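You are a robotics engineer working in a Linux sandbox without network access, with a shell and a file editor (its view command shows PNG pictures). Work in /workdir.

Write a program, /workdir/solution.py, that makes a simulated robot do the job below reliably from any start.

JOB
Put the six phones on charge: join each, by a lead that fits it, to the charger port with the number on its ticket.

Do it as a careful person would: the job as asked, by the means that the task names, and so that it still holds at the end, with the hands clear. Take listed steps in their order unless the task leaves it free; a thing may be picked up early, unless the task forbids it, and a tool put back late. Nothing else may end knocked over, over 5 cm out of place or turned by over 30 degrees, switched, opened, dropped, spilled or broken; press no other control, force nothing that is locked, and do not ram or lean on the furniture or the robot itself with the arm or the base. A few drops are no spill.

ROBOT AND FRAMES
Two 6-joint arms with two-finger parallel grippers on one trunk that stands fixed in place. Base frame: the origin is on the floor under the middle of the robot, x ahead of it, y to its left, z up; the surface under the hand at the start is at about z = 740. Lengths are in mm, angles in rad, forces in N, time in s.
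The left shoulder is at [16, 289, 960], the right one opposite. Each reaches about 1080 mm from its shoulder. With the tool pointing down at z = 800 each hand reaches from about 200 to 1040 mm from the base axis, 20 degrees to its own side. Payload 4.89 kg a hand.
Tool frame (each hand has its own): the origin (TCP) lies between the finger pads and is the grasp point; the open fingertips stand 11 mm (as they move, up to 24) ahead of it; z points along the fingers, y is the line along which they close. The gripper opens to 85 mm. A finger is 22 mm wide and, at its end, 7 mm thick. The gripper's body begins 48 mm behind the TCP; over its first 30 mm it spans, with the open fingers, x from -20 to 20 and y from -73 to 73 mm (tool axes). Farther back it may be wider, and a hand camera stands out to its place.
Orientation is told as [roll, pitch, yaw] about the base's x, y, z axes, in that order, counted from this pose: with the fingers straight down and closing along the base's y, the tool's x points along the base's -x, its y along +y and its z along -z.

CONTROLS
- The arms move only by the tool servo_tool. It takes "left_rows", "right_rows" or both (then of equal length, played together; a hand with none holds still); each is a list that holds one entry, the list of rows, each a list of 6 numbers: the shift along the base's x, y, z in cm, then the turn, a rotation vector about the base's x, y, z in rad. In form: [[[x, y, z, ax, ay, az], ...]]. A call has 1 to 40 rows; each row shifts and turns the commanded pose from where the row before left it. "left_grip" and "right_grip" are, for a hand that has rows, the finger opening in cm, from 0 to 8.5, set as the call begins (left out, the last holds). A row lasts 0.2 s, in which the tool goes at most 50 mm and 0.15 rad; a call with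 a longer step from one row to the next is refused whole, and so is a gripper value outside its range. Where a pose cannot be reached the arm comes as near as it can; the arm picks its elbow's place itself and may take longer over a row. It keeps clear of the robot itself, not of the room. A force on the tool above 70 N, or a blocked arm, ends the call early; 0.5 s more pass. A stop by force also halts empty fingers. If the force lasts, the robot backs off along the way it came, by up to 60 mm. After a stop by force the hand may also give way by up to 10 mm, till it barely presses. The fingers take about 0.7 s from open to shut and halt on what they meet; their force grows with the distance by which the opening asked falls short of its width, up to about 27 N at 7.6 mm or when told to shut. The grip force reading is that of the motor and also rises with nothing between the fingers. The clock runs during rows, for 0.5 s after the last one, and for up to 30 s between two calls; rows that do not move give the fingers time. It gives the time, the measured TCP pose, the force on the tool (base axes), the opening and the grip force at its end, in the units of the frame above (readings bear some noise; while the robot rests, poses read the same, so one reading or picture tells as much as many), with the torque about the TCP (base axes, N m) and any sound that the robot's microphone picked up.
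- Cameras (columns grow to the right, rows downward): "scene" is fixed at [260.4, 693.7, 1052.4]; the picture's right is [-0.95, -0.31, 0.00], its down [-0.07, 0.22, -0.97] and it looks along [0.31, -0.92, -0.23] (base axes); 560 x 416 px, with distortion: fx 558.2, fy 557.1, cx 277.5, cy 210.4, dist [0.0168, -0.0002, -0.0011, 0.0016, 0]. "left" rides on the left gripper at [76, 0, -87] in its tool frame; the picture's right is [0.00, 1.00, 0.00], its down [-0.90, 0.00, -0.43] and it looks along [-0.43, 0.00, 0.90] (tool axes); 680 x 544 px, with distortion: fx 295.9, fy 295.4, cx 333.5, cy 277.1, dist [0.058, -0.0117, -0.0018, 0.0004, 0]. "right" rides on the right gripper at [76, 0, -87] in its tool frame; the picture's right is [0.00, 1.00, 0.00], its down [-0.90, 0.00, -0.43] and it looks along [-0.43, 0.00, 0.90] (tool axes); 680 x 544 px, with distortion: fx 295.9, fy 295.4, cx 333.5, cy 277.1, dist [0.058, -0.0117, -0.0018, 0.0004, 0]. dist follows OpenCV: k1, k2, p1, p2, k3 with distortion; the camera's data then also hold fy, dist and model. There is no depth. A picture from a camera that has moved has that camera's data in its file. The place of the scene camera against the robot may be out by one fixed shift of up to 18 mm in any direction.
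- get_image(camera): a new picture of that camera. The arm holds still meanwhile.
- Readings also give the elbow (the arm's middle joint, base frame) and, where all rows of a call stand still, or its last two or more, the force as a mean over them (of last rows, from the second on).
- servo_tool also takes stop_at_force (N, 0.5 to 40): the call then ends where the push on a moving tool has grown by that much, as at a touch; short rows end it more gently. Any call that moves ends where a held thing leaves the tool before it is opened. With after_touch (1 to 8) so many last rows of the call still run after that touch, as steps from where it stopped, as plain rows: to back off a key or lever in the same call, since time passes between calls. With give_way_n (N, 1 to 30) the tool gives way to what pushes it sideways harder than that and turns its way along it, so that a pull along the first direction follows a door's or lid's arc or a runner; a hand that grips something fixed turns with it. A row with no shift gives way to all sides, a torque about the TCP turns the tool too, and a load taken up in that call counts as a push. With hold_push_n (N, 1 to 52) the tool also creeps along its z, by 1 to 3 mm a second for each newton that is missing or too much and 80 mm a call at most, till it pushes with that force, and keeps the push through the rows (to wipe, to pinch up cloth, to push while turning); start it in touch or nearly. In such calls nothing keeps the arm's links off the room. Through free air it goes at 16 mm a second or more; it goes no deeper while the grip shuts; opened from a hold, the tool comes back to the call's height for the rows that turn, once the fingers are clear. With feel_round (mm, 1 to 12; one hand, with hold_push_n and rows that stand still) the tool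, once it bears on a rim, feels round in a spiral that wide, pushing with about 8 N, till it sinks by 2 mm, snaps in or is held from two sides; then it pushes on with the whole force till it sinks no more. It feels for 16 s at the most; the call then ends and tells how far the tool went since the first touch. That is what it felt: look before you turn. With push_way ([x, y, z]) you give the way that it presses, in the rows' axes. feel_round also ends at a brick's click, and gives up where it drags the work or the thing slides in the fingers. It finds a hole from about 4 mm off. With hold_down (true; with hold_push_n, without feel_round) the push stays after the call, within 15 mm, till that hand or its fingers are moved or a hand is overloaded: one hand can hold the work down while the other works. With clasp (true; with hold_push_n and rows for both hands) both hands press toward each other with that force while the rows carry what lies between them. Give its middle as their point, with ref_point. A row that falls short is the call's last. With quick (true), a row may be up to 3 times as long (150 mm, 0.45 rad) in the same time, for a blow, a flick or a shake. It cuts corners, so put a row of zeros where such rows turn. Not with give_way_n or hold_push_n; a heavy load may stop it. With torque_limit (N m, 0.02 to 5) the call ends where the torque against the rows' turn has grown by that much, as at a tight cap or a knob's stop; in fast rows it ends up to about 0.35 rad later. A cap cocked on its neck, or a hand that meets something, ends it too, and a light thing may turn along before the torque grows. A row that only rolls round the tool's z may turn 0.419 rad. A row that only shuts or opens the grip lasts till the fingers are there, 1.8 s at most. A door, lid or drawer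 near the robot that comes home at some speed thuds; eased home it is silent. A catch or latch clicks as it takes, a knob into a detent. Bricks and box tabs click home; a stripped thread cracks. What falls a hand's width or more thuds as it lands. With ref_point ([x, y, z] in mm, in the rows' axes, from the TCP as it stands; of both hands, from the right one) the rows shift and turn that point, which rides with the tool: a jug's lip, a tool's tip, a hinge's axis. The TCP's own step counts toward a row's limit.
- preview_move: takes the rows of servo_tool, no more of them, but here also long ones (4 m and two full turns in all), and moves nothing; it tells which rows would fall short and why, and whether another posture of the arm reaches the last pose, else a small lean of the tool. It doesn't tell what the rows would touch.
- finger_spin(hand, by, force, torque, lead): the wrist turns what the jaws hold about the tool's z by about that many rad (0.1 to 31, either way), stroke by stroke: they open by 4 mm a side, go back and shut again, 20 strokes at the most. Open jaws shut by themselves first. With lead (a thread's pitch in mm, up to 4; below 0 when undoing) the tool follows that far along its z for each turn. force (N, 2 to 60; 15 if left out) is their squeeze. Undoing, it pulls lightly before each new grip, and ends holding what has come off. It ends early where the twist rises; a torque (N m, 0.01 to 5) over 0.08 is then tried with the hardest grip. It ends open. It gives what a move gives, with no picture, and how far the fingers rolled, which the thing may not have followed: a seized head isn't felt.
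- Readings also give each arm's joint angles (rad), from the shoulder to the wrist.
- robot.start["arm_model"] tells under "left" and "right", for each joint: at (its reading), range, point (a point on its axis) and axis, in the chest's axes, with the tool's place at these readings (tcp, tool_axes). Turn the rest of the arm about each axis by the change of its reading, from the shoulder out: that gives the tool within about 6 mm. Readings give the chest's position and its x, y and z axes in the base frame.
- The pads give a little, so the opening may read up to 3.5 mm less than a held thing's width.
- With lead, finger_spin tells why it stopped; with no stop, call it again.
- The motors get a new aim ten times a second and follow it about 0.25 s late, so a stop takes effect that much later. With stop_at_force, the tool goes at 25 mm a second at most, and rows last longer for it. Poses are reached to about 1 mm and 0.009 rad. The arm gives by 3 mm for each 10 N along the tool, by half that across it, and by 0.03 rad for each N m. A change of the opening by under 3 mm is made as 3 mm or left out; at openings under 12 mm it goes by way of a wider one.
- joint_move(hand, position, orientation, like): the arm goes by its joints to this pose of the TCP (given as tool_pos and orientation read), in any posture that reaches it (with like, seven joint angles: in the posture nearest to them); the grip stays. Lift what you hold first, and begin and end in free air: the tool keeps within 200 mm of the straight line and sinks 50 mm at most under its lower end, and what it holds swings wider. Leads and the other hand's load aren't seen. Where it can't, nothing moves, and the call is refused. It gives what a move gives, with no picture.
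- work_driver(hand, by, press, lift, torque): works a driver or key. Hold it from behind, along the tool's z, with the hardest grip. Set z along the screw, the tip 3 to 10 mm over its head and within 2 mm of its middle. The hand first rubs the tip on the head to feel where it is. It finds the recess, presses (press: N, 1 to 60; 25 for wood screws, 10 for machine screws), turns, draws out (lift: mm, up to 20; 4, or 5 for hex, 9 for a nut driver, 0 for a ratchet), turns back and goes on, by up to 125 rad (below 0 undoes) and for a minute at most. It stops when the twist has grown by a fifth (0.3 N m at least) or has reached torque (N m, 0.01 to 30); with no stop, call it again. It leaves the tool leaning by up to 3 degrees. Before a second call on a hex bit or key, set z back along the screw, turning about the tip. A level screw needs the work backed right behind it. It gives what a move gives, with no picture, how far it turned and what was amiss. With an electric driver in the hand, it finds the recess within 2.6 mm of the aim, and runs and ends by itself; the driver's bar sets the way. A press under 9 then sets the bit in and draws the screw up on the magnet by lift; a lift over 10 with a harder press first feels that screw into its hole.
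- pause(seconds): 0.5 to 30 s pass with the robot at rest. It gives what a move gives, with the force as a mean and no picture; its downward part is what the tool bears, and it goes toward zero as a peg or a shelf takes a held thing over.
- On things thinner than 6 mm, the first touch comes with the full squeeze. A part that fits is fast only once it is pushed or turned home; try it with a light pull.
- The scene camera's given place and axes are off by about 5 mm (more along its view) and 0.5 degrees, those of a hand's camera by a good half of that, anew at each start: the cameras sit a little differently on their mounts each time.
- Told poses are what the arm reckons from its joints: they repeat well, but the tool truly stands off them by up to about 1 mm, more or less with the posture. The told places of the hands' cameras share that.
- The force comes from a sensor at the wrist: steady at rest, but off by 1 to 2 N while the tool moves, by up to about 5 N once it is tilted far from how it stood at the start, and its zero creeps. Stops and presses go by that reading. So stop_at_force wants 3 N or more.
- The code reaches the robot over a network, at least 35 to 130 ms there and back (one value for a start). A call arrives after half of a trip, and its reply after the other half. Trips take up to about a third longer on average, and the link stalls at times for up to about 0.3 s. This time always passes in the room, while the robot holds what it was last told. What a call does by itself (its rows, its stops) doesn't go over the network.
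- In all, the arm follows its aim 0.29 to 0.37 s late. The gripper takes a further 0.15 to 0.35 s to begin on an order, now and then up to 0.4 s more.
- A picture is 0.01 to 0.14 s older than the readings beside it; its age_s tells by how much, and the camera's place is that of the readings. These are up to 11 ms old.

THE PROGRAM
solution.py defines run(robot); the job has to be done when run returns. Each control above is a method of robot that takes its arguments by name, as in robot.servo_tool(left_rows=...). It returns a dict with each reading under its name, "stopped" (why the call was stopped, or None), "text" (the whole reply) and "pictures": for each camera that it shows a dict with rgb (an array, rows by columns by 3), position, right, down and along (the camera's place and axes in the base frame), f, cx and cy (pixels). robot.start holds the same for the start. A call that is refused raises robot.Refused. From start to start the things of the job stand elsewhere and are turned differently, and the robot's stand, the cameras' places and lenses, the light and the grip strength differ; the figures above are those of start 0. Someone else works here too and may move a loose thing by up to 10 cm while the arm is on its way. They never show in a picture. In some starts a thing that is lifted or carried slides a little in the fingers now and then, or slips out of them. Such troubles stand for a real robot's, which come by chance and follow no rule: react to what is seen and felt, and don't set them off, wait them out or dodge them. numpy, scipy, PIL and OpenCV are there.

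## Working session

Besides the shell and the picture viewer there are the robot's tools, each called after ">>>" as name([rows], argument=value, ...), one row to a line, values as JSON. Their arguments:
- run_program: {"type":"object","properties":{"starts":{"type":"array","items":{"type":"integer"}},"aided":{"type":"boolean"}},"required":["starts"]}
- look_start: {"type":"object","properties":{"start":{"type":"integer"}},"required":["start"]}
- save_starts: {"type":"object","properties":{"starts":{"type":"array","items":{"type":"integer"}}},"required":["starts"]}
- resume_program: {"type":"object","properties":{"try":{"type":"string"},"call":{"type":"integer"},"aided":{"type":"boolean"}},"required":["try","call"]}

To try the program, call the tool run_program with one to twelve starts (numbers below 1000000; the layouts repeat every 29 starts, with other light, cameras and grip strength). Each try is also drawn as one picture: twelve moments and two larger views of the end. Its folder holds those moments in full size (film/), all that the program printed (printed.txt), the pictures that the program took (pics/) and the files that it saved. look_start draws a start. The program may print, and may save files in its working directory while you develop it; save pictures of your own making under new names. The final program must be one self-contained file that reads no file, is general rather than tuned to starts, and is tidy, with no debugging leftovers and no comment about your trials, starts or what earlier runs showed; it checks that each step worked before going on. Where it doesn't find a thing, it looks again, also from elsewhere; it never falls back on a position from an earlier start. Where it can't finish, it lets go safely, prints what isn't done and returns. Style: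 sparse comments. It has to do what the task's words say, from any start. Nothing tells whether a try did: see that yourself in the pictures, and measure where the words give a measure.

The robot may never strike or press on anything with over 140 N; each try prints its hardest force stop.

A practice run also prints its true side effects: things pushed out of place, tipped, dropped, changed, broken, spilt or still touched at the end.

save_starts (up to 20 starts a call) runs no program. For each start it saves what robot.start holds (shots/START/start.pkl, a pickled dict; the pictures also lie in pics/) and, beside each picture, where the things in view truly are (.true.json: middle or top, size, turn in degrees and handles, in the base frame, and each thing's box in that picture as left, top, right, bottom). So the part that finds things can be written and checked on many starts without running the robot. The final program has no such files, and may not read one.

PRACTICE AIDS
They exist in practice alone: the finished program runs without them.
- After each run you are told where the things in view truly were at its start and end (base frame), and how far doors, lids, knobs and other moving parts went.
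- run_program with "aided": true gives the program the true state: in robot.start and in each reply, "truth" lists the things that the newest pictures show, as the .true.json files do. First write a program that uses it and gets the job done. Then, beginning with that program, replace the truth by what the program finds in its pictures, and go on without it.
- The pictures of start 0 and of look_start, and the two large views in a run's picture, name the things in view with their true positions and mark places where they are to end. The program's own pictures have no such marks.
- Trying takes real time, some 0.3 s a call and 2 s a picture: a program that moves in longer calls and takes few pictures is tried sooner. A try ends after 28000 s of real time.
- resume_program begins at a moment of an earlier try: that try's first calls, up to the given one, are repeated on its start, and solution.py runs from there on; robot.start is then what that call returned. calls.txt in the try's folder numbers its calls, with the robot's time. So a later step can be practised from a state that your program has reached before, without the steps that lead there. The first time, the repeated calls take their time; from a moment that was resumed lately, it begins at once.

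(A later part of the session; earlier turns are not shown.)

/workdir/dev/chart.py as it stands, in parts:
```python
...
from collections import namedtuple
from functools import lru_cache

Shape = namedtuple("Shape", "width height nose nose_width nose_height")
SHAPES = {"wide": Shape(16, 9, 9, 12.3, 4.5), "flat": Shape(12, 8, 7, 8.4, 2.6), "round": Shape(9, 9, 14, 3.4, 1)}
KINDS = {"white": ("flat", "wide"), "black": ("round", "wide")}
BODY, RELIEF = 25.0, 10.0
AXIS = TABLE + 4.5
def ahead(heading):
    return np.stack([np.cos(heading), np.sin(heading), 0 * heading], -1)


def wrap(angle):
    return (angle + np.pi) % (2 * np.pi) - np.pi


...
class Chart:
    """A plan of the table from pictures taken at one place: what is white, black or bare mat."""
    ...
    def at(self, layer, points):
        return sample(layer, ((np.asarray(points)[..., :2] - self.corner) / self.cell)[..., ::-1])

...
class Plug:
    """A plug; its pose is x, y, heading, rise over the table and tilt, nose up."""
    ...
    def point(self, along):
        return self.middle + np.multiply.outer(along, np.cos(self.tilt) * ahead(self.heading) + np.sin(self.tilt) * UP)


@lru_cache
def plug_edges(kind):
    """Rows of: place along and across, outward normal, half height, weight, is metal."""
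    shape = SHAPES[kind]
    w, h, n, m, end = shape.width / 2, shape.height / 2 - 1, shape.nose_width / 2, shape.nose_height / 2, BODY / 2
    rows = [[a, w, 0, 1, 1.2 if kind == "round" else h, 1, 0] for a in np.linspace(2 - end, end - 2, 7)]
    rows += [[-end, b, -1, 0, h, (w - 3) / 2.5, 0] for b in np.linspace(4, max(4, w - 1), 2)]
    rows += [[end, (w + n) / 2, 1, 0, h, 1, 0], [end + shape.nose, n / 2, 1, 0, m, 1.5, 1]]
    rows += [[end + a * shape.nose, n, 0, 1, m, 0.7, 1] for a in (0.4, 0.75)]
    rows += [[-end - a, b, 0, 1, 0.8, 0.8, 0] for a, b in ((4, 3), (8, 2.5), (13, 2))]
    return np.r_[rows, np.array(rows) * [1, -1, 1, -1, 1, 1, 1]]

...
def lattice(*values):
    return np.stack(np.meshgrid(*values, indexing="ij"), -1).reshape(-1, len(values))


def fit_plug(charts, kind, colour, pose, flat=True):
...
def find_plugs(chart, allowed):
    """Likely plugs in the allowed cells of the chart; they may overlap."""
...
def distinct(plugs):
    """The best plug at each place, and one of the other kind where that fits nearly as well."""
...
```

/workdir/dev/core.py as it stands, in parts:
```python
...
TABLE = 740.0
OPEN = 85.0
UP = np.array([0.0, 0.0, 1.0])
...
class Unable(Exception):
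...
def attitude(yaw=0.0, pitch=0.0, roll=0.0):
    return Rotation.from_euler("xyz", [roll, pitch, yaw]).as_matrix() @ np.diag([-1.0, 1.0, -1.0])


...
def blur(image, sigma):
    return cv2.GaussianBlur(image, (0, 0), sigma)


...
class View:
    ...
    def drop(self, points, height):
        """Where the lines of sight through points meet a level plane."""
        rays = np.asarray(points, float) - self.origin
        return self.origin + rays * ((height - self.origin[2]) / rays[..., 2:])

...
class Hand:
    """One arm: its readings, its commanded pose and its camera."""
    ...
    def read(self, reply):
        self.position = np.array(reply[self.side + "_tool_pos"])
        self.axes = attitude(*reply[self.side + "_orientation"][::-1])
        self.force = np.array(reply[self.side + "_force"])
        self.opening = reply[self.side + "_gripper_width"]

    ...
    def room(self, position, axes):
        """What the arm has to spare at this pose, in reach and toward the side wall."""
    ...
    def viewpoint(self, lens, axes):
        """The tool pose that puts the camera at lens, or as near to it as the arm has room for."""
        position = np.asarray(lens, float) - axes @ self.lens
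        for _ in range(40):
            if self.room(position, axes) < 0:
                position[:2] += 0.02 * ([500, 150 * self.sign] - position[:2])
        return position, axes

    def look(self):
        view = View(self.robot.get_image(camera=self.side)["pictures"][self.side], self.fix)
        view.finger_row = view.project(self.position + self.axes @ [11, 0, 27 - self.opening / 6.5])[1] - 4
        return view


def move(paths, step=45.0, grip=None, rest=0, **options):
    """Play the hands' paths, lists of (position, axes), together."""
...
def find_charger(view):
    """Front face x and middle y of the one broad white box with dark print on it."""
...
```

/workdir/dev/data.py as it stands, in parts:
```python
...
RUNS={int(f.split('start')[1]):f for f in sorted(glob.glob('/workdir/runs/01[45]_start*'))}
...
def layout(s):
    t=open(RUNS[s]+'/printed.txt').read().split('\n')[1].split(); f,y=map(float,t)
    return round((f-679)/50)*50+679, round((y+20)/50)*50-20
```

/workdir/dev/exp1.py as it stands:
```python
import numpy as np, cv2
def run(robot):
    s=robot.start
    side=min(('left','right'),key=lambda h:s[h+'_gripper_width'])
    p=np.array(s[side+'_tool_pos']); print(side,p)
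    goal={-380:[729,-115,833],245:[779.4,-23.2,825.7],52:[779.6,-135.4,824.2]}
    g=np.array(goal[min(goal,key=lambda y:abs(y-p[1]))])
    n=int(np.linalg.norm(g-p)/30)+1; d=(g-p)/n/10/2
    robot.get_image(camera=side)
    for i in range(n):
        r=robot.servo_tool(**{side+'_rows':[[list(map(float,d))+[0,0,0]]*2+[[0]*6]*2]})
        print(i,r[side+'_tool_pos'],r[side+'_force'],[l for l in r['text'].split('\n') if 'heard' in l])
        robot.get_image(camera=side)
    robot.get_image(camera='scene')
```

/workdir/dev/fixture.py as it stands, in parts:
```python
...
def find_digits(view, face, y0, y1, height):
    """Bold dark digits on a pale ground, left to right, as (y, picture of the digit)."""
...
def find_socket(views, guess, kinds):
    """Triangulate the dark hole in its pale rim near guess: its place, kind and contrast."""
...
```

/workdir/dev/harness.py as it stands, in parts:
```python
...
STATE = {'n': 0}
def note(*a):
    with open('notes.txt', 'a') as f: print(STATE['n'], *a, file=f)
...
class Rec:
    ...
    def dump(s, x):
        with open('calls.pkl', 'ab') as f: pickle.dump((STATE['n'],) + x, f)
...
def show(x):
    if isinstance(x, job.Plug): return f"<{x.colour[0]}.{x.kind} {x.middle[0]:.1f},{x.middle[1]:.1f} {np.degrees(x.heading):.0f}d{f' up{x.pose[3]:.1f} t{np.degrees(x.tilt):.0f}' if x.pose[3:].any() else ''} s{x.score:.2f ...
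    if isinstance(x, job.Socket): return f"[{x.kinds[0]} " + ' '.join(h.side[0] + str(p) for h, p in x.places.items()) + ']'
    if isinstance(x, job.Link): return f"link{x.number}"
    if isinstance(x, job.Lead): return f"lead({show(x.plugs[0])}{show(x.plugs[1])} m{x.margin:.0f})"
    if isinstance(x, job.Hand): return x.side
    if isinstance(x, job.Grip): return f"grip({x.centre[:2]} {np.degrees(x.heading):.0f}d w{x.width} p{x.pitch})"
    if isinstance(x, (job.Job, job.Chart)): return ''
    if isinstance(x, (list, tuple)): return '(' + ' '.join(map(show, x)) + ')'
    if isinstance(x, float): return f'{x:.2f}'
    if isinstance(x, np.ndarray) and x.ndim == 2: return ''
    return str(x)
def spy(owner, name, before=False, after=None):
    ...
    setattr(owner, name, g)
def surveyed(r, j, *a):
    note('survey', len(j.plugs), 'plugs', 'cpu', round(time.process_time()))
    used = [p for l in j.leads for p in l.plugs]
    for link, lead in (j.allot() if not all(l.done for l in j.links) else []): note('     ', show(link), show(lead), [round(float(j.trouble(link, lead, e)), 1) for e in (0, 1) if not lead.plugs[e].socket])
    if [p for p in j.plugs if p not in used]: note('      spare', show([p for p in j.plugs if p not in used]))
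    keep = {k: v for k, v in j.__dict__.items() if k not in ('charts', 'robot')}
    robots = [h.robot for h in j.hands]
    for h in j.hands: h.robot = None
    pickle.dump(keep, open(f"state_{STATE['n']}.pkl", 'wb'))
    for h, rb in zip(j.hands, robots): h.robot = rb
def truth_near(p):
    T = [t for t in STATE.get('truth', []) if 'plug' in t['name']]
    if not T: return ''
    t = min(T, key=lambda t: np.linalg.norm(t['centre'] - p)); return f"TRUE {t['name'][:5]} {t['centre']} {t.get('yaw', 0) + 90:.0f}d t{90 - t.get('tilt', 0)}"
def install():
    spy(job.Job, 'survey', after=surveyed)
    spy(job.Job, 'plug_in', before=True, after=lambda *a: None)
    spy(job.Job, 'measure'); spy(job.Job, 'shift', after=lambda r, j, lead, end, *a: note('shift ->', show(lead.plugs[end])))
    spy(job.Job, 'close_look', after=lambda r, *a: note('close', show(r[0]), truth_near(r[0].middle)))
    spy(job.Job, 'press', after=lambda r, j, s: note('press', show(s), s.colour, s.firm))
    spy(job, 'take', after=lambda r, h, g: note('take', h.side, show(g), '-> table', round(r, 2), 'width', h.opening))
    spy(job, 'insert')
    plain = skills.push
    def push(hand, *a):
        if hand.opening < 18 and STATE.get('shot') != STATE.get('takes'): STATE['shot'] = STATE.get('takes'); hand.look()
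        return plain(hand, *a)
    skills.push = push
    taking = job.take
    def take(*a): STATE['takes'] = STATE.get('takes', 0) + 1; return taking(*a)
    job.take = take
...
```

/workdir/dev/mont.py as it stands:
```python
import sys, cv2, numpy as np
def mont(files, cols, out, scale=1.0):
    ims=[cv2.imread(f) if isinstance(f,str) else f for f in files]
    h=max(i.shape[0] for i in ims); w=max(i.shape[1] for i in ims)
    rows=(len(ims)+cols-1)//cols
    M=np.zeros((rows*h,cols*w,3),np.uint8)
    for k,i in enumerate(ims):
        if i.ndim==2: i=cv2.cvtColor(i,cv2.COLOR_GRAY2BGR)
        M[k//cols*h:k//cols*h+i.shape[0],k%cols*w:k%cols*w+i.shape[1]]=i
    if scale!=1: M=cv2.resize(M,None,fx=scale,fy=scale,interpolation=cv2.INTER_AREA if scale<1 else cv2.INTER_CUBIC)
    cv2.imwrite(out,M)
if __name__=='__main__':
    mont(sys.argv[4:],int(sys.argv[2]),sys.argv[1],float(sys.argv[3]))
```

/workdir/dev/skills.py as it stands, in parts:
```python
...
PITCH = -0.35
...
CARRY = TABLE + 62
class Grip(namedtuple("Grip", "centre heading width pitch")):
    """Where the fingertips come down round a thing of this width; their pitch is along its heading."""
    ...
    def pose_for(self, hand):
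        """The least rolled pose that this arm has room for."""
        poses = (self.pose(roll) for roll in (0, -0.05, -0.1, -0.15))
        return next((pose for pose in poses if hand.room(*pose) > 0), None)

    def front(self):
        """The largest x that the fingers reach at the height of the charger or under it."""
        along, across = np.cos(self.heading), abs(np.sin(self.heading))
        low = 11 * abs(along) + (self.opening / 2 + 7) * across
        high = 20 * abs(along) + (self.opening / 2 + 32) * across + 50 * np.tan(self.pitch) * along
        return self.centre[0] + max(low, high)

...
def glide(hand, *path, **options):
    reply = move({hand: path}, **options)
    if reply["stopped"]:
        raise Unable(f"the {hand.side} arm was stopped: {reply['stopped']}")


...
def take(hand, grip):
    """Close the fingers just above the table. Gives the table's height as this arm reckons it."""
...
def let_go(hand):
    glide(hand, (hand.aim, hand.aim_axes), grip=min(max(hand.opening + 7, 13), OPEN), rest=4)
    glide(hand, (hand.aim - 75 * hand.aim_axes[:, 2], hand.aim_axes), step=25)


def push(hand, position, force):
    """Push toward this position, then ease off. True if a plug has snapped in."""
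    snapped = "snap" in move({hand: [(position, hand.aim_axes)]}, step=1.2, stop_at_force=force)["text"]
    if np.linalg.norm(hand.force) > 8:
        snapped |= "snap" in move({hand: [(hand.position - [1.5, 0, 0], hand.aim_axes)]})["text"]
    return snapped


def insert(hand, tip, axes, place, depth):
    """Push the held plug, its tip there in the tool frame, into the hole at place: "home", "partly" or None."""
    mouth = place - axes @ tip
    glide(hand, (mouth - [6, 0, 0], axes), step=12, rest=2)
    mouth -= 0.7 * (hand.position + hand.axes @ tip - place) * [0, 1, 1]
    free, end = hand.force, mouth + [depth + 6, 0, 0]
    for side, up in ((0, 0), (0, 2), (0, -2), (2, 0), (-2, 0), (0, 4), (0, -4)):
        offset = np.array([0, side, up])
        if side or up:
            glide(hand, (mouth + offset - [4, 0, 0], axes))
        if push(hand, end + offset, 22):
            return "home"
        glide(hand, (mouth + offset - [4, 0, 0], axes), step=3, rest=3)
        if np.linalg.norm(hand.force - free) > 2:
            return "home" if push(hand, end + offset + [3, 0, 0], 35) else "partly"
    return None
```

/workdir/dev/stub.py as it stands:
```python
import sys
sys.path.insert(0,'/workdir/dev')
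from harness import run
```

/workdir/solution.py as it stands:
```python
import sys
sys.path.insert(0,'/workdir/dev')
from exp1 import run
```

```bash
cd /workdir/dev; cp job.py job_v1.py; python - <<'EOF'
import re
def sub(path, old, new):
    s=open(path).read(); assert s.count(old)==1,(path,old[:60],s.count(old)); open(path,'w').write(s.replace(old,new))
sub('core.py','''        if reply["stopped"]:
            hand.aim, hand.aim_axes = hand.position, hand.axes
    return reply''','''        if reply["stopped"] or (not options and np.linalg.norm(hand.force) < 3.5):
            hand.aim, hand.aim_axes = hand.position, hand.axes
    return reply''')
sub('chart.py','''        return self.middle + np.multiply.outer(along, np.cos(self.tilt) * ahead(self.heading) + np.sin(self.tilt) * UP)
''','''        return self.middle + np.multiply.outer(along, np.cos(self.tilt) * ahead(self.heading) + np.sin(self.tilt) * UP)

    def settled(self):
        """This plug put flat or resting on one end, where the fit is near to that."""
        tilt = self.tilt * (abs(self.tilt) > (0.05 if self.colour == "white" else 0.125))
        nose = -tilt * (BODY / 2 + self.shape.nose) - (self.shape.height - self.shape.nose_height) / 2
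        resting = max(abs(tilt) * BODY / 2, nose)
        pose = self.pose if self.pose[3] > resting + 3.5 else [*self.pose[:3], resting, tilt]
        return Plug(self.kind, self.colour, pose, self.score)

    def clearance(self, outline):
        """How far the plug lies outside this polygon."""
        return -max(cv2.pointPolygonTest(outline, (x, y), True) for x, y, _ in self.point([-20, 0, 12]).tolist())
''')
sub('skills.py','''    snapped = "snap" in move({hand: [(position, hand.aim_axes)]}, step=1.2, stop_at_force=force)["text"]
    if np.linalg.norm(hand.force) > 8:
        snapped |= "snap" in move({hand: [(hand.position - [1.5, 0, 0], hand.aim_axes)]})["text"]
    return snapped
''','''    snaps = hand.robot.snaps
    move({hand: [(position, hand.aim_axes)]}, step=1.2, stop_at_force=force)
    if np.linalg.norm(hand.force) > 8:
        move({hand: [(hand.position - [1.5, 0, 0], hand.aim_axes)]})
    return hand.robot.snaps > snaps
''')
sub('skills.py','''    glide(hand, (mouth - [6, 0, 0], axes), step=12, rest=2)
    mouth -= 0.7 * (hand.position + hand.axes @ tip - place) * [0, 1, 1]
    free, end''','''    glide(hand, (mouth - [8, 0, 0], axes), step=12, rest=2)
    glide(hand, (mouth - [5, 0, 0], axes), rest=1)
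    free, end''')
EOF
cat > job.py <<'EOF'
from skills import *

SOCKET_HEIGHT = 32.0
ELBOW_ROOM = 25.0


class Listener:
    """The robot, with counts of the sounds heard: a plug snaps in and pops out."""

    def __init__(self, robot):
        self.robot, self.start, self.snaps, self.pops = robot, robot.start, 0, 0

    def hear(self, reply):
        heard = " ".join(line for line in reply["text"].splitlines() if line.startswith("heard"))
        self.snaps += heard.count("snap")
        self.pops += heard.count("pop")
        return reply

    def servo_tool(self, **orders):
        try:
            return self.hear(self.robot.servo_tool(**orders))
        except self.robot.Refused as refusal:
            raise Unable(f"a move was refused: {refusal}")

    def get_image(self, camera):
        return self.hear(self.robot.get_image(camera=camera))


class Socket:
    """A hole, as each hand that serves it has measured it, and the colour of the plug in it."""

    def __init__(self, y, kinds):
        self.y, self.kinds, self.places, self.contrasts = y, kinds, {}, {}
        self.colour, self.firm, self.tries, self.shifts = None, False, 0, 0

    @property
    def place(self):
        return np.mean(list(self.places.values()), 0)


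class Link:
    """A phone's socket and the port that its ticket names."""

    def __init__(self, number, phone, port):
        self.number, self.phone, self.port, self.sockets = number, phone, port, (phone, port)

    @property
    def begun(self):
        return self.phone.colour or self.port.colour

    @property
    def done(self):
        return self.phone.colour and self.port.colour


class Lead:
    """The small and the wide plug, the cable from one to the other, and how sure it is that they belong together."""

    def __init__(self, plugs, path, margin):
        self.plugs, self.path, self.margin = plugs, path, margin
        self.link, self.keep_off = None, []

    @property
    def loose_ends(self):
        return [end for end in (0, 1) if not self.plugs[end].socket]

    def path_from(self, end):
        return self.path[::-1] if end else self.path


def best_pairs(costs, count):
    """The cheapest count pairs of a row and a column, and their cost."""
    rows, columns = costs.shape
    count = min(count, rows, columns)
    padded = np.pad(costs, ((0, columns - count), (0, rows - count)))
    padded[rows:, columns:] = 1e6
    pairs = [(i, j) for i, j in zip(*optimize.linear_sum_assignment(padded)) if i < rows and j < columns]
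    return sum(costs[pair] for pair in pairs), pairs


def threat(plug, outline):
    """About 1 if a cable along this outline would cover or shut in the plug, 0 if it stays well away."""
    clearance = plug.clearance(outline)
    return np.clip((ELBOW_ROOM + 7 - clearance) / 14, 0, 1) + 0.01 * max(0, -clearance)


class Job:
    def __init__(self, robot):
        self.robot = Listener(robot)
        self.hands = self.left, self.right = Hand(self.robot, "left"), Hand(self.robot, "right")
        self.links, self.leads, self.plugs, self.charts = [], [], [], {}

    @property
    def sockets(self):
        return [socket for link in self.links for socket in link.sockets]

    def side_of(self, point):
        return self.left if point[1] > self.middle else self.right

    def travel(self, hand, pose, grip=OPEN):
        """Go there through free air, with the other arm out of the way."""
        move({**{other: [other.park] for other in self.hands}, hand: [pose]}, grip=grip, rest=1)

    def visit(self, hand, lens, axes):
        self.travel(hand, hand.viewpoint(lens, axes))
        return hand.look()

    # The charger and the phones

    def find_fixture(self):
        for x, y in ((620, 20), (680, -60), (560, -100), (640, 120)):
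            found = find_charger(self.visit(self.left, [x, y, 1090], attitude(0, PITCH)))
            if found:
                self.face, self.middle = found
                self.right.wall = self.middle - 520
                return
        raise Unable("the charger was not found")

    def digits(self, hand, first, last, height, count):
        for x, y in ((-60, 0), (-30, 30), (-90, -20), (-45, 60)):
            lens = [self.face + x, self.middle + (first + last) / 2 + y, TABLE + 220]
            view = self.visit(hand, lens, attitude(0, PITCH))
            digits = find_digits(view, self.face, self.middle + first, self.middle + last, TABLE + height)
            if len(digits) == count:
                return digits
        raise Unable("the numbers could not be read")

    def read_tickets(self):
        tickets = self.digits(self.left, 105, 380, 38, 3) + self.digits(self.right, -380, -105, 38, 3)
        labels = self.digits(self.right, -105, 105, 56, 6)
        likeness = np.array([[ticket @ label for _, label in labels] for _, ticket in tickets])
        for row, column in zip(*optimize.linear_sum_assignment(-likeness)):
            if likeness[row, column] < 0.8:
                raise Unable("a ticket matches no port")
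            phone, port = Socket(tickets[row][0], ("flat", "round")), Socket(labels[column][0], ("wide",))
            self.links.append(Link(column + 1, phone, port))

    def measure(self, hand, sockets):
        """Find these sockets with this hand's camera. Gives those that show an empty hole."""
        if not sockets:
            return []
        ys = [socket.y for socket in sockets]
        stops = np.linspace(max(ys) + 45, min(ys) - 45, 3 + int(np.ptp(ys) / 80))
        views = [self.visit(hand, [self.face - 128, y, TABLE + 103], attitude(0, -0.6)) for y in stops]
        glide(hand, (hand.aim + [-40, 0, 80], hand.aim_axes))
        empty = []
        for socket in sockets:
            guess = np.array([self.face, socket.y, TABLE + SOCKET_HEIGHT])
            place, kind, contrast = find_socket(views, guess, socket.kinds)
            if contrast > max(0.22, 0.7 * socket.contrasts.get(hand, 0)) and abs(place[2] - guess[2]) < 3.5:
                socket.places[hand], socket.y, socket.kinds = place, place[1], (kind,)
                socket.contrasts.setdefault(hand, contrast)
                empty.append(socket)
        return empty

    def serves(self, hand, socket):
        return (hand.sign * (socket.y - self.middle) > -60
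                and hand.room(np.array([self.face - 20, socket.y, TABLE + 54]), attitude(0, PITCH)) > -10)

    def find_sockets(self):
        for hand in self.hands:
            for _ in range(3):
                self.measure(hand, [own for own in self.sockets if self.serves(hand, own) and hand not in own.places])
        if not all(socket.places for socket in self.sockets):
            raise Unable("a socket was not found")
        self.face = np.median([link.port.place[0] for link in self.links])

    # The leads

    def seated(self, socket):
        """A plugged-in plug where the survey shows it."""
        middle = self.charts[self.side_of(socket.place)].view.drop(socket.place - [BODY / 2, 0, 0], AXIS)
        return Plug(socket.kinds[0], socket.colour, [*middle[:2], 0], socket=socket)

    def loose_plugs(self, chart, wanted):
        x, y = chart.grid[..., 0], chart.grid[..., 1]
        allowed = wanted & (x < self.face + np.where(abs(y - self.middle) < 105, -4, 12))
        for socket in self.sockets:
            if socket.colour:
                spot = chart.view.drop(socket.place - [BODY / 2, 0, 0], AXIS)
                allowed &= (abs(x - spot[0]) > 22) | (abs(y - spot[1]) > 12)
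        return [plug for plug in find_plugs(chart, allowed) if plug.score > 0.4]

    def survey(self, offset):
        views = {hand: [] for hand in self.hands}
        lenses = {hand: offset + [self.face - 170, self.middle + 180 * hand.sign, TABLE + 280] for hand in views}
        for pitch in (-0.3, 0.3):
            move({hand: [hand.viewpoint(lenses[hand], attitude(0, pitch))] for hand in views}, grip=OPEN, rest=1)
            for hand in views:
                views[hand].insert(0, hand.look())
        self.take_stock(views)

    def take_stock(self, views):
        plugs = []
        for hand in self.hands:
            chart = Chart(views[hand], self.face - 420, self.face + 40, self.middle - 520, self.middle + 520, 1.0)
            aside = hand.sign * (chart.grid[..., 1] - self.middle)
            plugs += self.loose_plugs(chart, (aside > -20) & (aside < 470))
            self.charts[hand] = chart
        for old in (lead.plugs[end] for lead in self.leads for end in lead.loose_ends):
            plug = fit_plug([self.charts[self.side_of(old.middle)]], old.kind, old.colour, old.pose * [1, 1, 1, 0, 0])
            plug.score += 0.15
            plugs += [plug] * int(plug.score > 0.35)
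        self.plugs = distinct(plugs)
        self.plugs += [self.seated(socket) for link in self.links for socket in link.sockets
                       if socket.colour and not link.done]
        self.leads = [lead for colour in KINDS for lead in self.pair_up(colour)]

    def follow(self, plug, goals):
        own = self.charts[self.side_of(plug.middle)]
        other = next(chart for chart in self.charts.values() if chart is not own)
        return trace(own, merged(own, other, plug.colour), plug, goals)

    def pair_up(self, colour):
        """Which plugs share a cable, by tracing and by what the last survey found."""
        ends = [[plug for plug in self.plugs if (plug.colour, plug.kind) == (colour, kind)] for kind in KINDS[colour]]
        if not all(ends):
            return []
        costs, paths = zip(*(self.follow(small, ends[1]) for small in ends[0]))
        costs = np.minimum(costs, 40)
        costs += np.add.outer(*([25 * max(0, 0.7 - p.score) - 50 * bool(p.socket) for p in plugs] for plugs in ends))
        costs += 200 * np.outer(*([bool(plug.socket) for plug in plugs] for plugs in ends))
        for lead in self.leads:
            stayed = ([np.exp(-(np.linalg.norm(plug.middle - old.middle) / 50) ** 2) * (old.colour == colour)
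                       for plug in plugs] for old, plugs in zip(lead.plugs, ends))
            costs -= 0.7 * min(lead.margin, 15) * np.outer(*stayed)
        count = sum(not link.done and KINDS[colour][0] in link.phone.kinds for link in self.links)
        total, pairs = best_pairs(costs, count)
        leads = []
        for row, column in pairs:
            barred = costs.copy()
            barred[row, column] += 40
            margin = best_pairs(barred, count)[0] - total
            leads.append(Lead([ends[0][row], ends[1][column]], paths[row][column], margin))
        return leads

    # The order of the work

    def allot(self):
        """Give each unfinished link a lead: the one it has begun with, else the nearest that fits."""
        def distance(link, lead):
            filled = [socket if socket.colour else None for socket in link.sockets]
            if filled != [plug.socket for plug in lead.plugs] or lead.plugs[0].kind not in link.phone.kinds:
                return 1e8
            return (lead.path[:, 1].mean() - link.phone.y) ** 2

        links = [link for link in self.links if not link.done]
        costs = np.reshape([distance(link, lead) for link in links for lead in self.leads], (len(links), len(self.leads)))
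        for row, column in zip(*optimize.linear_sum_assignment(costs)):
            self.leads[column].link = links[row] if costs[row, column] < 1e8 else None
        return [lead for lead in self.leads if lead.link]

    def ground(self, link):
        """The outline of the table that the link's cable encloses."""
        cable = drape(*(Plug("wide", None, [self.face - BODY / 2, socket.y, 0]) for socket in link.sockets))
        return np.float32([[self.face + 60, link.phone.y], *cable[::3, :2], [self.face + 60, link.port.y]])

    def lane(self, socket):
        """The line over which a cable hangs from this socket."""
        return np.float32([[self.face + 60, socket.y], [self.face - 130, socket.y]])

    def plan(self):
        """The leads in the order that lays the fewest cables over loose plugs."""
        leads = self.allot()
        costs = np.zeros((len(leads), len(leads)))
        for row, lead in zip(costs, leads):
            link, ground = lead.link, self.ground(lead.link)
            row += [sum(threat(other.plugs[end], ground) for end in other.loose_ends) for other in leads]
            row += abs(link.phone.y - link.port.y) / 3000 + 2 * max(0, link.phone.tries + link.port.tries - 5)
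            row += bool(link.begun) * (-3 if lead.margin > 6 else 1)
        order = min(permutations(range(len(leads))), key=lambda order: sum(costs[p] for p in combinations(order, 2)))
        grounds = [self.ground(link) for link in self.links if link.done]
        for index in order:
            leads[index].keep_off, grounds = grounds, grounds + [self.ground(leads[index].link)]
        return [leads[index] for index in order]

    def first_end(self, lead):
        def trouble(end):
            plug, other, socket = lead.plugs[end], lead.plugs[1 - end], lead.link.sockets[end]
            span = np.hypot(self.face - BODY - RELIEF - other.tail[0], socket.y - other.tail[1])
            rival = any(link.sockets[1 - end].colour == plug.colour and not link.done for link in self.links)
            return (0.5 * threat(other, self.lane(socket)) + max(0, span - 190) / 50 + 0.3 * socket.tries
                    + 2 * (rival and lead.margin < 8) + abs(plug.middle[1] - socket.y) / 1000)

        return min(lead.loose_ends, key=trouble)

    def in_the_way(self, queue, first):
        """A lead and an end to shift before this end of the first lead is plugged in, if there is any."""
        link = queue[0].link
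        for lead in queue:
            outline = self.lane(link.sockets[first]) if lead is queue[0] else self.ground(link)
            for end in lead.loose_ends:
                plug, socket = lead.plugs[end], lead.link.sockets[end]
                covered = plug.clearance(outline) < ELBOW_ROOM and socket is not link.sockets[first]
                if socket.shifts < 3 and (covered or not self.holds(plug, socket)):
                    return lead, end
        return None

    # Handling a plug

    def limit(self, y):
        return min([self.face] + [socket.place[0] for socket in self.sockets if abs(socket.y - y) < 65]) - 2

    def fits(self, grip, hand):
        x, y = grip.centre[:2]
        overhung = x > self.face - 110 and any(abs(own.y - y) < grip.opening / 2 for own in self.sockets if own.colour)
        return not overhung and grip.front() < self.limit(y) and grip.pose_for(hand) is not None

    def holds(self, plug, socket):
        """The hands and grips with which the plug could go straight into the socket, if nothing lay beside it."""
        if abs(plug.heading) > 1.6 or not -0.35 < plug.tilt < 0.3:
            return []
        hands = sorted(socket.places, key=lambda hand: -hand.sign * (plug.middle[1] - self.middle))
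        grips = [Grip(plug.point(along), plug.heading, plug.shape.width, PITCH) for along in (0, -3, -6)]
        return [(hand, grip) for hand in hands for grip in grips if self.fits(grip, hand)]

    def close_look(self, lead, end):
        """Find the plug's pose in space, from both sides and along the fingers' way. Gives the hand and last chart."""
        plug = lead.plugs[end]
        hand = next((hand for hand, _ in self.holds(plug, lead.link.sockets[end])), self.side_of(plug.middle))
        axes, (x, y, _) = attitude(np.clip(plug.heading, -1.2, 1.2), PITCH), plug.middle
        lenses = [plug.middle - 165 * axes[:, 2] + aside * axes[:, 1] for aside in (95, -95, 0)]
        charts = [Chart([self.visit(hand, lens, axes)], x - 90, x + 90, y - 90, y + 90, 0.5) for lens in lenses]
        lead.plugs[end] = self.locate(plug, charts[::-1])
        return hand, charts[-1]

    def locate(self, plug, charts):
        guesses = self.loose_plugs(charts[0], np.linalg.norm(charts[0].grid - plug.middle, axis=2) < 15)
        guesses = [guess for guess in guesses if (guess.kind, guess.colour) == (plug.kind, plug.colour)]
        guesses = sorted(guesses, key=lambda guess: -guess.score)[:2]
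        guesses.append(fit_plug(charts[:1], plug.kind, plug.colour, plug.pose))
        found = max((fit_plug(charts, plug.kind, plug.colour, guess.pose, flat=False) for guess in guesses),
                    key=lambda fit: fit.score + 0.1 * np.cos(fit.heading - plug.heading))
        if found.score < 0.25:
            raise Unable("the plug is not where it was")
        return found.settled()

    def free_space(self, lead, end, reach):
        """A chart, the distance from other things on it, and that from where cables are still to come."""
        plug, chart = lead.plugs[end], self.charts[self.side_of(lead.plugs[end].middle)]
        free = ((blur(chart.cover, 1.0) < 0.5) & chart.seen).astype(np.uint8)

        def cells(points):
            return [np.rint(points[:, :2] - chart.corner).astype(np.int32)[:, ::-1]]

        own = (lead.path_from(end)[:reach + 20], 7), (plug.point([-22, 24]), 9), (plug.point([-6, 15]), plug.shape.width + 6)
        for points, width in own:
            cv2.polylines(free, cells(points), False, 1, width)
        for socket in self.sockets:
            if socket.colour:
                cv2.polylines(free, cells(self.lane(socket) + [55, 0]), False, 0, 6)
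        spare = free.copy()
        for outline in lead.keep_off + [self.lane(lead.link.sockets[1 - end])]:
            cv2.fillPoly(spare, cells(outline), 0)
            cv2.polylines(spare, cells(outline), False, 0, 20)
        return chart, cv2.distanceTransform(free, cv2.DIST_L2, 3), cv2.distanceTransform(spare, cv2.DIST_L2, 3)

    def free_spot(self, hand, grip, lead, end):
        """The merit of the best place to draw this grip to, the grip there and where that leaves the plug."""
        plug, other, socket = lead.plugs[end], lead.plugs[1 - end], lead.link.sockets[end]
        held = np.r_[grip.centre[:2], AXIS]
        reach = np.linalg.norm(lead.path_from(end) - held[:2], axis=1).argmin()
        chart, free, spare = self.free_space(lead, end, reach)
        anchor = other.socket.place - [BODY + RELIEF, 0, 0] if other.socket else other.tail
        tether = max(0.8 * (CABLE - STRIDE * reach), np.linalg.norm(held - anchor))
        turn = np.clip(grip.heading - plug.heading, -1.7, 1.7) - grip.heading
        turn *= np.clip(1.2 - np.linalg.norm(plug.middle - held) / 100, 0, 1)
        offset = attitude(turn) @ attitude() @ (plug.middle - held)
        start, stages = np.r_[plug.point([0, -25]), [held]], np.linspace(0.3, 1, 8)[:, None, None]
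        options = []
        for shift in lattice(np.arange(-144, 61, 8), np.arange(-128, 129, 8), [0]):
            distance, stretch = np.linalg.norm(shift), np.linalg.norm(held + shift - anchor) - tether
            if distance < 12 * min(socket.shifts, 4) or (other.socket and stretch > 0):
                continue
            spot = Plug(plug.kind, plug.colour, [*(held + shift + offset)[:2], plug.heading + turn])
            way = start + stages * (np.r_[spot.point([0, -25]), [held + shift]] - start)
            brushed = (chart.at(free, way) < [8, 5, grip.opening / 2 + 7]).any(1).mean()
            merit = (min(chart.at(spare, spot.point(np.linspace(-20, 12, 5))).min(), 25) - 0.1 * distance - 12 * brushed
                     - 0.3 * max(0, shift @ ahead(plug.heading)) - 0.5 * max(0, spot.middle[0] - self.face + 50)
                     - 0.1 * max(0, stretch))
            options.append((merit, shift, spot))
        for merit, shift, spot in sorted(options, key=lambda option: -option[0]):
            moved = grip._replace(centre=held + shift, heading=grip.heading + turn)
            after = Grip(spot.middle, spot.heading, plug.shape.width, PITCH).pose()
            if self.fits(moved, hand) and max(arm.room(*after) for arm in socket.places) > 10:
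                return merit, moved, spot
        return None

    def shift(self, lead, end, chart):
        """Draw a plug to a better place, by its body, neck or cable."""
        plug, socket = lead.plugs[end], lead.link.sockets[end]
        path = np.r_[plug.point(np.arange(-10, -23, -4))[:, :2], lead.path_from(end)[1:]]
        grips = [Grip(plug.middle, plug.heading, plug.shape.width, 0), Grip(plug.point(-24), plug.heading, 5, 0)]
        for index in range(6, 50, 2):
            way = path[index - 3] - path[index + 3]
            grips.append(Grip(path[index], np.arctan2(way[1], way[0]), 5, 0))
        plans = []
        for rank, grip in enumerate(grips):
            grip = grip._replace(heading=wrap(grip.heading + np.pi * (abs(grip.heading) > 1.65)))
            clutter = grip.clutter(chart if rank < 6 else self.charts[self.side_of(plug.middle)])
            hands = [hand for hand in self.hands if self.fits(grip, hand)]
            if hands and clutter < 0.7 and len(plans) < 5:
                hand = self.side_of(plug.middle) if len(hands) > 1 else hands[0]
                option = self.free_spot(hand, grip, lead, end)
                if option:
                    plans.append((option[0] - 15 * clutter - 3 * np.sqrt(rank), hand, grip) + option[1:])
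        if not plans:
            raise Unable("no free hold on the lead")
        plans.sort(key=lambda plan: -plan[0])
        _, hand, grip, moved, spot = plans[(socket.shifts - 1) // 2 % len(plans)]
        position, axes = grip.pose_for(hand)
        self.travel(hand, (position + 100 * UP, axes))
        take(hand, grip)
        glide(hand, (hand.aim + 6 * UP, axes))
        lay(hand, moved)
        lead.plugs[end] = spot

    def clear_away(self, lead, end):
        lead.link.sockets[end].shifts += 1
        self.shift(lead, end, self.close_look(lead, end)[1])

    def lift(self, hand, plug):
        """Draw the held plug back along the table till it is clear of the phones, and raise it."""
        back = max(0, (plug.tip[0] - self.limit(plug.tip[1]) + 8) / max(np.cos(plug.heading), 0.5))
        drawn, axes = hand.aim + 2 * UP - back * ahead(plug.heading), hand.aim_axes
        glide(hand, (drawn, axes), (drawn - (CARRY - plug.middle[2]) * axes[:, 2], axes), step=12)

    def plug_in(self, lead, end):
        """One go at plugging in this end of the lead, or at making it ready for that."""
        socket = lead.link.sockets[end]
        socket.tries += 1
        hand, chart = self.close_look(lead, end)
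        plug = lead.plugs[end]
        grips = [grip for arm, grip in self.holds(plug, socket) if arm is hand and grip.clutter(chart) < 0.5]
        if not grips or socket.tries % 3 == 0:
            socket.shifts += 1
            return self.shift(lead, end, chart)
        table = take(hand, grips[0])
        tip = (plug.tip + (table - TABLE) * UP - hand.position) @ hand.axes * [1, 0, 1]
        self.lift(hand, plug)
        if abs(hand.opening - plug.shape.width) < 1.8:
            place, axes = socket.places[hand].copy(), attitude(0, PITCH + plug.tilt)
            place[2] = (place[2] + table + SOCKET_HEIGHT) / 2
            above = np.array([place[0] - 20, place[1], CARRY]) - axes @ tip
            glide(hand, (np.minimum(above, [hand.aim[0], np.inf, np.inf]), axes), (above, axes), step=15)
            slack = max(self.face - place[0], 0)
            outcome = insert(hand, tip, axes, place, plug.shape.nose + slack)
            if outcome:
                socket.colour, socket.firm = plug.colour, outcome == "home"
                socket.places = {hand: place + [slack, 0, 0], **{a: p for a, p in socket.places.items() if a is not hand}}
                lead.plugs[end] = self.seated(socket)
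                return let_go(hand)
            glide(hand, (hand.aim - [12, 0, 0], axes), (above, axes), step=6)
        option = self.free_spot(hand, grips[0], lead, end)
        resting = option[1] if option else grips[0]
        position, axes = resting.pose_for(hand)
        glide(hand, (position + (CARRY - AXIS) * UP, axes), step=15)
        lay(hand, resting)
        self.measure(hand, [socket])
        raise Unable("the plug did not go in")

    def press(self, socket):
        """Feel for the plug in this socket and push it home."""
        hand, width = next(iter(socket.places)), SHAPES[socket.kinds[0]].width
        position, axes = Grip(socket.places[hand] - [BODY / 2 + 4, 0, 0], 0, width, PITCH).pose()
        position[2] += socket.places[hand][2] - AXIS
        self.travel(hand, (position - 90 * axes[:, 2], axes), width + 9)
        if not move({hand: [(position, axes)]}, step=5, stop_at_force=4)["stopped"]:
            glide(hand, (hand.aim, axes), grip=0, rest=5)
            if abs(hand.opening - width) < 1.8:
                socket.firm |= push(hand, hand.aim + [22, 0, 0], 25 if socket.firm else 35)
        let_go(hand)

    def check_seats(self):
        """After a pop, look for the empty hole; push home what may have come only partly out."""
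        pops, self.robot.pops = self.robot.pops, 0
        for hand in self.hands:
            doubtful = [socket for socket in self.sockets if socket.colour and (pops or not socket.firm)]
            for socket in self.measure(hand, [socket for socket in doubtful if next(iter(socket.places)) is hand]):
                socket.colour, socket.firm, pops = None, False, max(pops - 1, 0)
        for socket in self.sockets:
            if socket.colour and (pops or not socket.firm):
                self.press(socket)

    def step(self, idle):
        self.survey(min(idle, 1) * 35 * ahead(2.4 * idle))
        queue = self.plan()
        if queue and (len(queue) == sum(not link.done for link in self.links) or idle > 1):
            end = self.first_end(queue[0])
            obstacle = self.in_the_way(queue, end)
            if obstacle:
                self.clear_away(*obstacle)
            else:
                self.plug_in(queue[0], end)

    def connect_all(self):
        idle = best = 0
        while idle < 16 and (self.robot.pops or not all(socket.firm for socket in self.sockets)):
            try:
                self.check_seats()
                self.step(idle)
            except Unable:
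                self.release()
            count = sum(socket.firm for socket in self.sockets)
            idle, best = (0, count) if count > best else (idle + 1, best)

    def release(self):
        for hand in self.hands:
            if hand.position[2] < TABLE + 110:
                let_go(hand)


def run(robot):
    job = Job(robot)
    try:
        job.find_fixture()
        job.read_tickets()
        job.find_sockets()
        job.connect_all()
    except Unable as reason:
        print("Stopped:", reason)
    job.release()
    move({hand: [hand.park] for hand in job.hands})
    for link in job.links:
        if not all(socket.firm for socket in link.sockets):
            print(f"Phone {link.number} is not on charge.")
EOF
python - <<'EOF'
def sub(path, old, new):
    s=open(path).read(); assert s.count(old)==1,(path,old[:60],s.count(old)); open(path,'w').write(s.replace(old,new))
sub('chart.py','from functools import lru_cache\n','from functools import lru_cache\nfrom itertools import combinations, permutations\n')
sub('skills.py','''def push(hand''','''def lay(hand, grip):
    position, axes = grip.pose_for(hand)
    glide(hand, (position - 8 * axes[:, 2], axes), step=8)
    move({hand: [(position + UP, axes)]}, step=2, stop_at_force=4)
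    let_go(hand)


def push(hand''')
EOF
cat t9.py data.py; ls ../runs
```

```text
from data import *
from data import load as load0
import job, harness, time
from job import *
from harness import show
ims=[]
for s in sorted(RUNS):
    V,H,st=load0(s); face,yc=layout(s); j=Job.__new__(Job); j.hands=j.left,j.right=H['left'],H['right']; j.face,j.middle=face-.7,yc; j.right.wall=yc-520; j.leads=[]; j.charts={}; j.links=[]
    for k,y,kind in ((2,315,'flat'),(4,230,'round'),(1,148,'flat'),(3,-148,'flat'),(6,-230,'round'),(5,-315,'flat')):
        l=Link(k,Socket(yc+y,(kind,)),Socket(yc+105-30*k,('wide',))); j.links.append(l)
        for so in l.sockets: so.places={h:np.array([face-.7,so.y,772]) for h in j.hands if j.serves(h,so)}
    t0=time.time(); j.take_stock({j.left:[V['far'][0],V['near'][0]],j.right:[V['far'][1],V['near'][1]]}); t1=time.time()
    A=j.allot(); print(s,len(j.plugs),' '.join(f"{l.number}:m{d.margin:.0f} {min(p.score for p in d.plugs):.2f} [{j.trouble(l,d,0):.1f} {j.trouble(l,d,1):.1f}]" for l,d in A),round(t1-t0,1),round(time.time()-t1,1))
    if s==1:
        l,d=A[3]; t0=time.time(); p=d.plugs[1]; print(show(p),show(j.free_spot(j.right,Grip(p.point(-24),p.heading,5,0),d,1,l.port)),time.time()-t0)
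        v=V['close'][0]; T=[t for t in st['truth'] if 'plug' in t['name']][0]; x,y=T['centre'][:2]; c=Chart([v],x-90,x+90,y-90,y+90,.5); t0=time.time(); print(show(j.locate(min(j.plugs,key=lambda p:np.linalg.norm(p.middle-T['centre'])),[c,j.charts[j.left],c])),T,time.time()-t0)
import sys,pickle,glob,os; sys.path.insert(0,'/workdir/dev')
import numpy as np, cv2
from core import *
from mont import mont
np.set_printoptions(suppress=True,precision=2,linewidth=170)
RUNS={int(f.split('start')[1]):f for f in sorted(glob.glob('/workdir/runs/01[45]_start*'))}
class Fake:
    def __init__(s,start): s.start=start
def load(s):
    start,log=pickle.load(open(RUNS[s]+'/log.pkl','rb'))
    H={c:Hand(Fake(start),c) for c in ('left','right')}; out={}
    for tag,n,k,r in log:
        if n=='servo_tool':
            for h in H.values(): h.read(r)
        if n=='get_image':
            c=k['camera']; v=View(r['pictures'][c],H[c].fix); v.side=c; v.truth=r.get('truth'); v.tool=(H[c].position,H[c].axes); v.finger_row=v.project(H[c].position+H[c].axes@[11,0,14])[1]-4; v.told=r['pictures'][c]
            out.setdefault(tag,[]).append(v)
    return out,H,start
def save(ims,cols,scale=1.0,name='m1'):
    mont([np.ascontiguousarray(i[...,::-1]) if i.ndim==3 else i for i in ims],cols,f'/workdir/out/{name}.png',scale)
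def layout(s):
    t=open(RUNS[s]+'/printed.txt').read().split('\n')[1].split(); f,y=map(float,t)
    return round((f-679)/50)*50+679, round((y+20)/50)*50-20
002_start1
004_start0
005_start0
006_start0
007_start0
008_start0
009_start0
010_start0
011_start0
012_start0
013_start0
014_start12
014_start22
014_start25
014_start4
015_start0
015_start1
015_start10
015_start11
015_start13
015_start2
015_start3
015_start5
015_start6
015_start7
015_start8
015_start9
016_start13
016_start3
016_start8
017_start0
017_start1
017_start10
017_start12
017_start13
017_start2
017_start3
017_start4
017_start5
017_start6
017_start8
017_start9
018_start4
```

```bash
cd /workdir/dev; python - <<'EOF'
s=open('harness.py').read()
a=s.index('def surveyed'); b=s.index('def truth_near')
s=s[:a]+'''def surveyed(r, j, *a):
    used = [p for l in j.leads for p in l.plugs]
    note('survey', len(j.plugs), 'plugs', 'cpu', round(time.process_time()), 'order', *[f'{l.link.number}:m{l.margin:.0f}' for l in r])
    for lead in r: note('     ', show(lead.link), show(lead))
    if [p for p in j.plugs if p not in used]: note('      spare', show([p for p in j.plugs if p not in used]))
    keep = {k: v for k, v in j.__dict__.items() if k not in ('charts', 'robot')}
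    robots = [h.robot for h in j.hands]
    for h in j.hands: h.robot = None
    pickle.dump(keep, open(f"state_{STATE['n']}.pkl", 'wb'))
    for h, rb in zip(j.hands, robots): h.robot = rb
'''+s[b:]
s=s.replace("spy(job.Job, 'survey', after=surveyed)","spy(job.Job, 'plan', after=surveyed); spy(job.Job, 'clear_away', before=True, after=lambda *a: None)")
s=s.replace("lambda r, *a: note('close', show(r[0]), truth_near(r[0].middle))","lambda r, j, lead, end: note('close', show(lead.plugs[end]), truth_near(lead.plugs[end].middle))")
s=s.replace('''f"lead({show(x.plugs[0])}''','''f"lead{x.link.number if x.link else ''}({show(x.plugs[0])}''')
open('harness.py','w').write(s)
EOF
cat > t9.py <<'EOF'
from data import *
from data import load as load0
import job, harness, time
from job import *
from harness import show
for s in sorted(RUNS):
    V,H,st=load0(s); face,yc=layout(s); j=Job.__new__(Job); j.hands=j.left,j.right=H['left'],H['right']; j.face,j.middle=face-.7,yc; j.right.wall=yc-520; j.leads=[]; j.charts={}; j.links=[]
    for k,y,kind in ((2,315,'flat'),(4,230,'round'),(1,148,'flat'),(3,-148,'flat'),(6,-230,'round'),(5,-315,'flat')):
        l=Link(k,Socket(yc+y,(kind,)),Socket(yc+105-30*k,('wide',))); j.links.append(l)
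        for so in l.sockets: so.places={h:np.array([face-.7,so.y,772]) for h in j.hands if j.serves(h,so)}
    j.take_stock({j.left:[V['far'][0],V['near'][0]],j.right:[V['far'][1],V['near'][1]]}); t1=time.time(); out=[]
    job.take=job.glide=job.lay=lambda *a,**k:None; j.travel=lambda *a:None
    for it in range(30):
        j.leads=[l for l in j.leads if l.loose_ends]
        for l in j.leads: l.link=None
        q=j.plan()
        if not q: break
        e=j.first_end(q[0]); ob=j.in_the_way(q,e)
        if ob:
            l,f=ob; p=l.plugs[f]; l.link.sockets[f].shifts+=1; c=j.charts[j.side_of(p.middle)]
            try:
                j.shift(l,f,c); d=l.plugs[f].middle-p.middle; out.append(f"s{l.link.number}{'aw'[f]}({d[0]:.0f},{d[1]:.0f})")
            except Unable as ex: out.append(f"s{l.link.number}{'aw'[f]}FAIL")
        else:
            so=q[0].link.sockets[e]; so.colour=q[0].plugs[e].colour; q[0].plugs[e]=j.seated(so); out.append(f"{q[0].link.number}{'aw'[e]}")
    print(s,' '.join(out),round(time.time()-t1,1))
EOF
python t9.py
```

```text
0 1a 1w s5w(-16,-16) 6w 6a 3w 3a 4a 4w s2w(0,-24) 2a 2w 5a 5w 5.9
1 s4a(0,16) s4w(-72,-48) 1a 1w 3w 3a 6a 6w 4w 4a 5a 5w s2w(-4,-38) 2a 2w 9.1
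2 s4w(-48,20) 1a 1w s3a(-80,16) 6w 6a 3a 3w 4a 4w 5a 5w 2a 2w 5.1
3 s4a(-16,56) s4w(-8,-32) s5w(-49,2) 1a 1w s6w(-24,-16) 3w 3a 6a 6w s2w(-40,16) 4a 4w 2a 2w 5a 5w 10.8
4 s4w(-72,8) 1w 1a 6w 6a 3w 3a 4a 4w 2a 2w s5w(-16,32) 5a 5w 4.4
5 1a 1w s3a(-56,70) 6w 6a 3w 3a 4a 4w 2a 2w 5a 5w 2.8
6 s4w(-95,57) s2a(-54,27) 1a 1w 6a 6w 3w 3a 4a 4w 5a 5w s2w(-38,34) 2a 2w 7.8
7 s4w(-41,-27) 1a 1w s6w(-64,-15) 3w 3a 6a 6w 4a 4w 5a 5w s2w(-40,32) 2a 2w 7.2
8 1w 1a s3a(-23,23) 6w 6a 3w 3a 4a 4w 2a 2w 5a 5w 2.8
9 1a 1w s3a(-30,8) s3a(-80,-112) 6a 6w 3a 3w s4w(-8,-16) 4a 4w 5a 5w 2a 2w 7.0
10 s4w(-88,64) 1a 1w 6a 6w 3w 3a 4a 4w 5a 5w 2a 2w 2.2
11 s4w(-104,40) 1a 1w 6w 6a 3w 3a s2w(-13,13) 4a 4w 5a 5w 2a 2w 4.7
12 s6a(-43,-15) s4w(-8,16) s5a(-5,20) 1a 1w s6w(-19,-31) 3a 3w 6a 6w 4a 4w 2a 2w s5w(-61,-4) 5a 5w 13.8
13 1a 1w 6a 6w 3w 3a 4a 4w 5a 5w s2w(-37,37) 2a 2w 1.6
22 1a 1w 3a 3w 6a 6w s4w(-8,-16) 4a 4w s2w(-29,-34) 2a 2w s5w(-16,48) 5a 5w 5.7
25 s4a(-8,24) s4w(-88,-96) 1a 1w s6w(-32,-24) 3a 3w 6a 6w s2w(-20,11) 4w 4a 2a 2w 5a 5w 10.3
```

```bash
cd /workdir/dev; cp stub.py ../solution.py; rm -rf ../runs/016_* ; df -h /workdir | tail -1
```

```text
/dev/vda        252G  3.4G   78G   5% /
```

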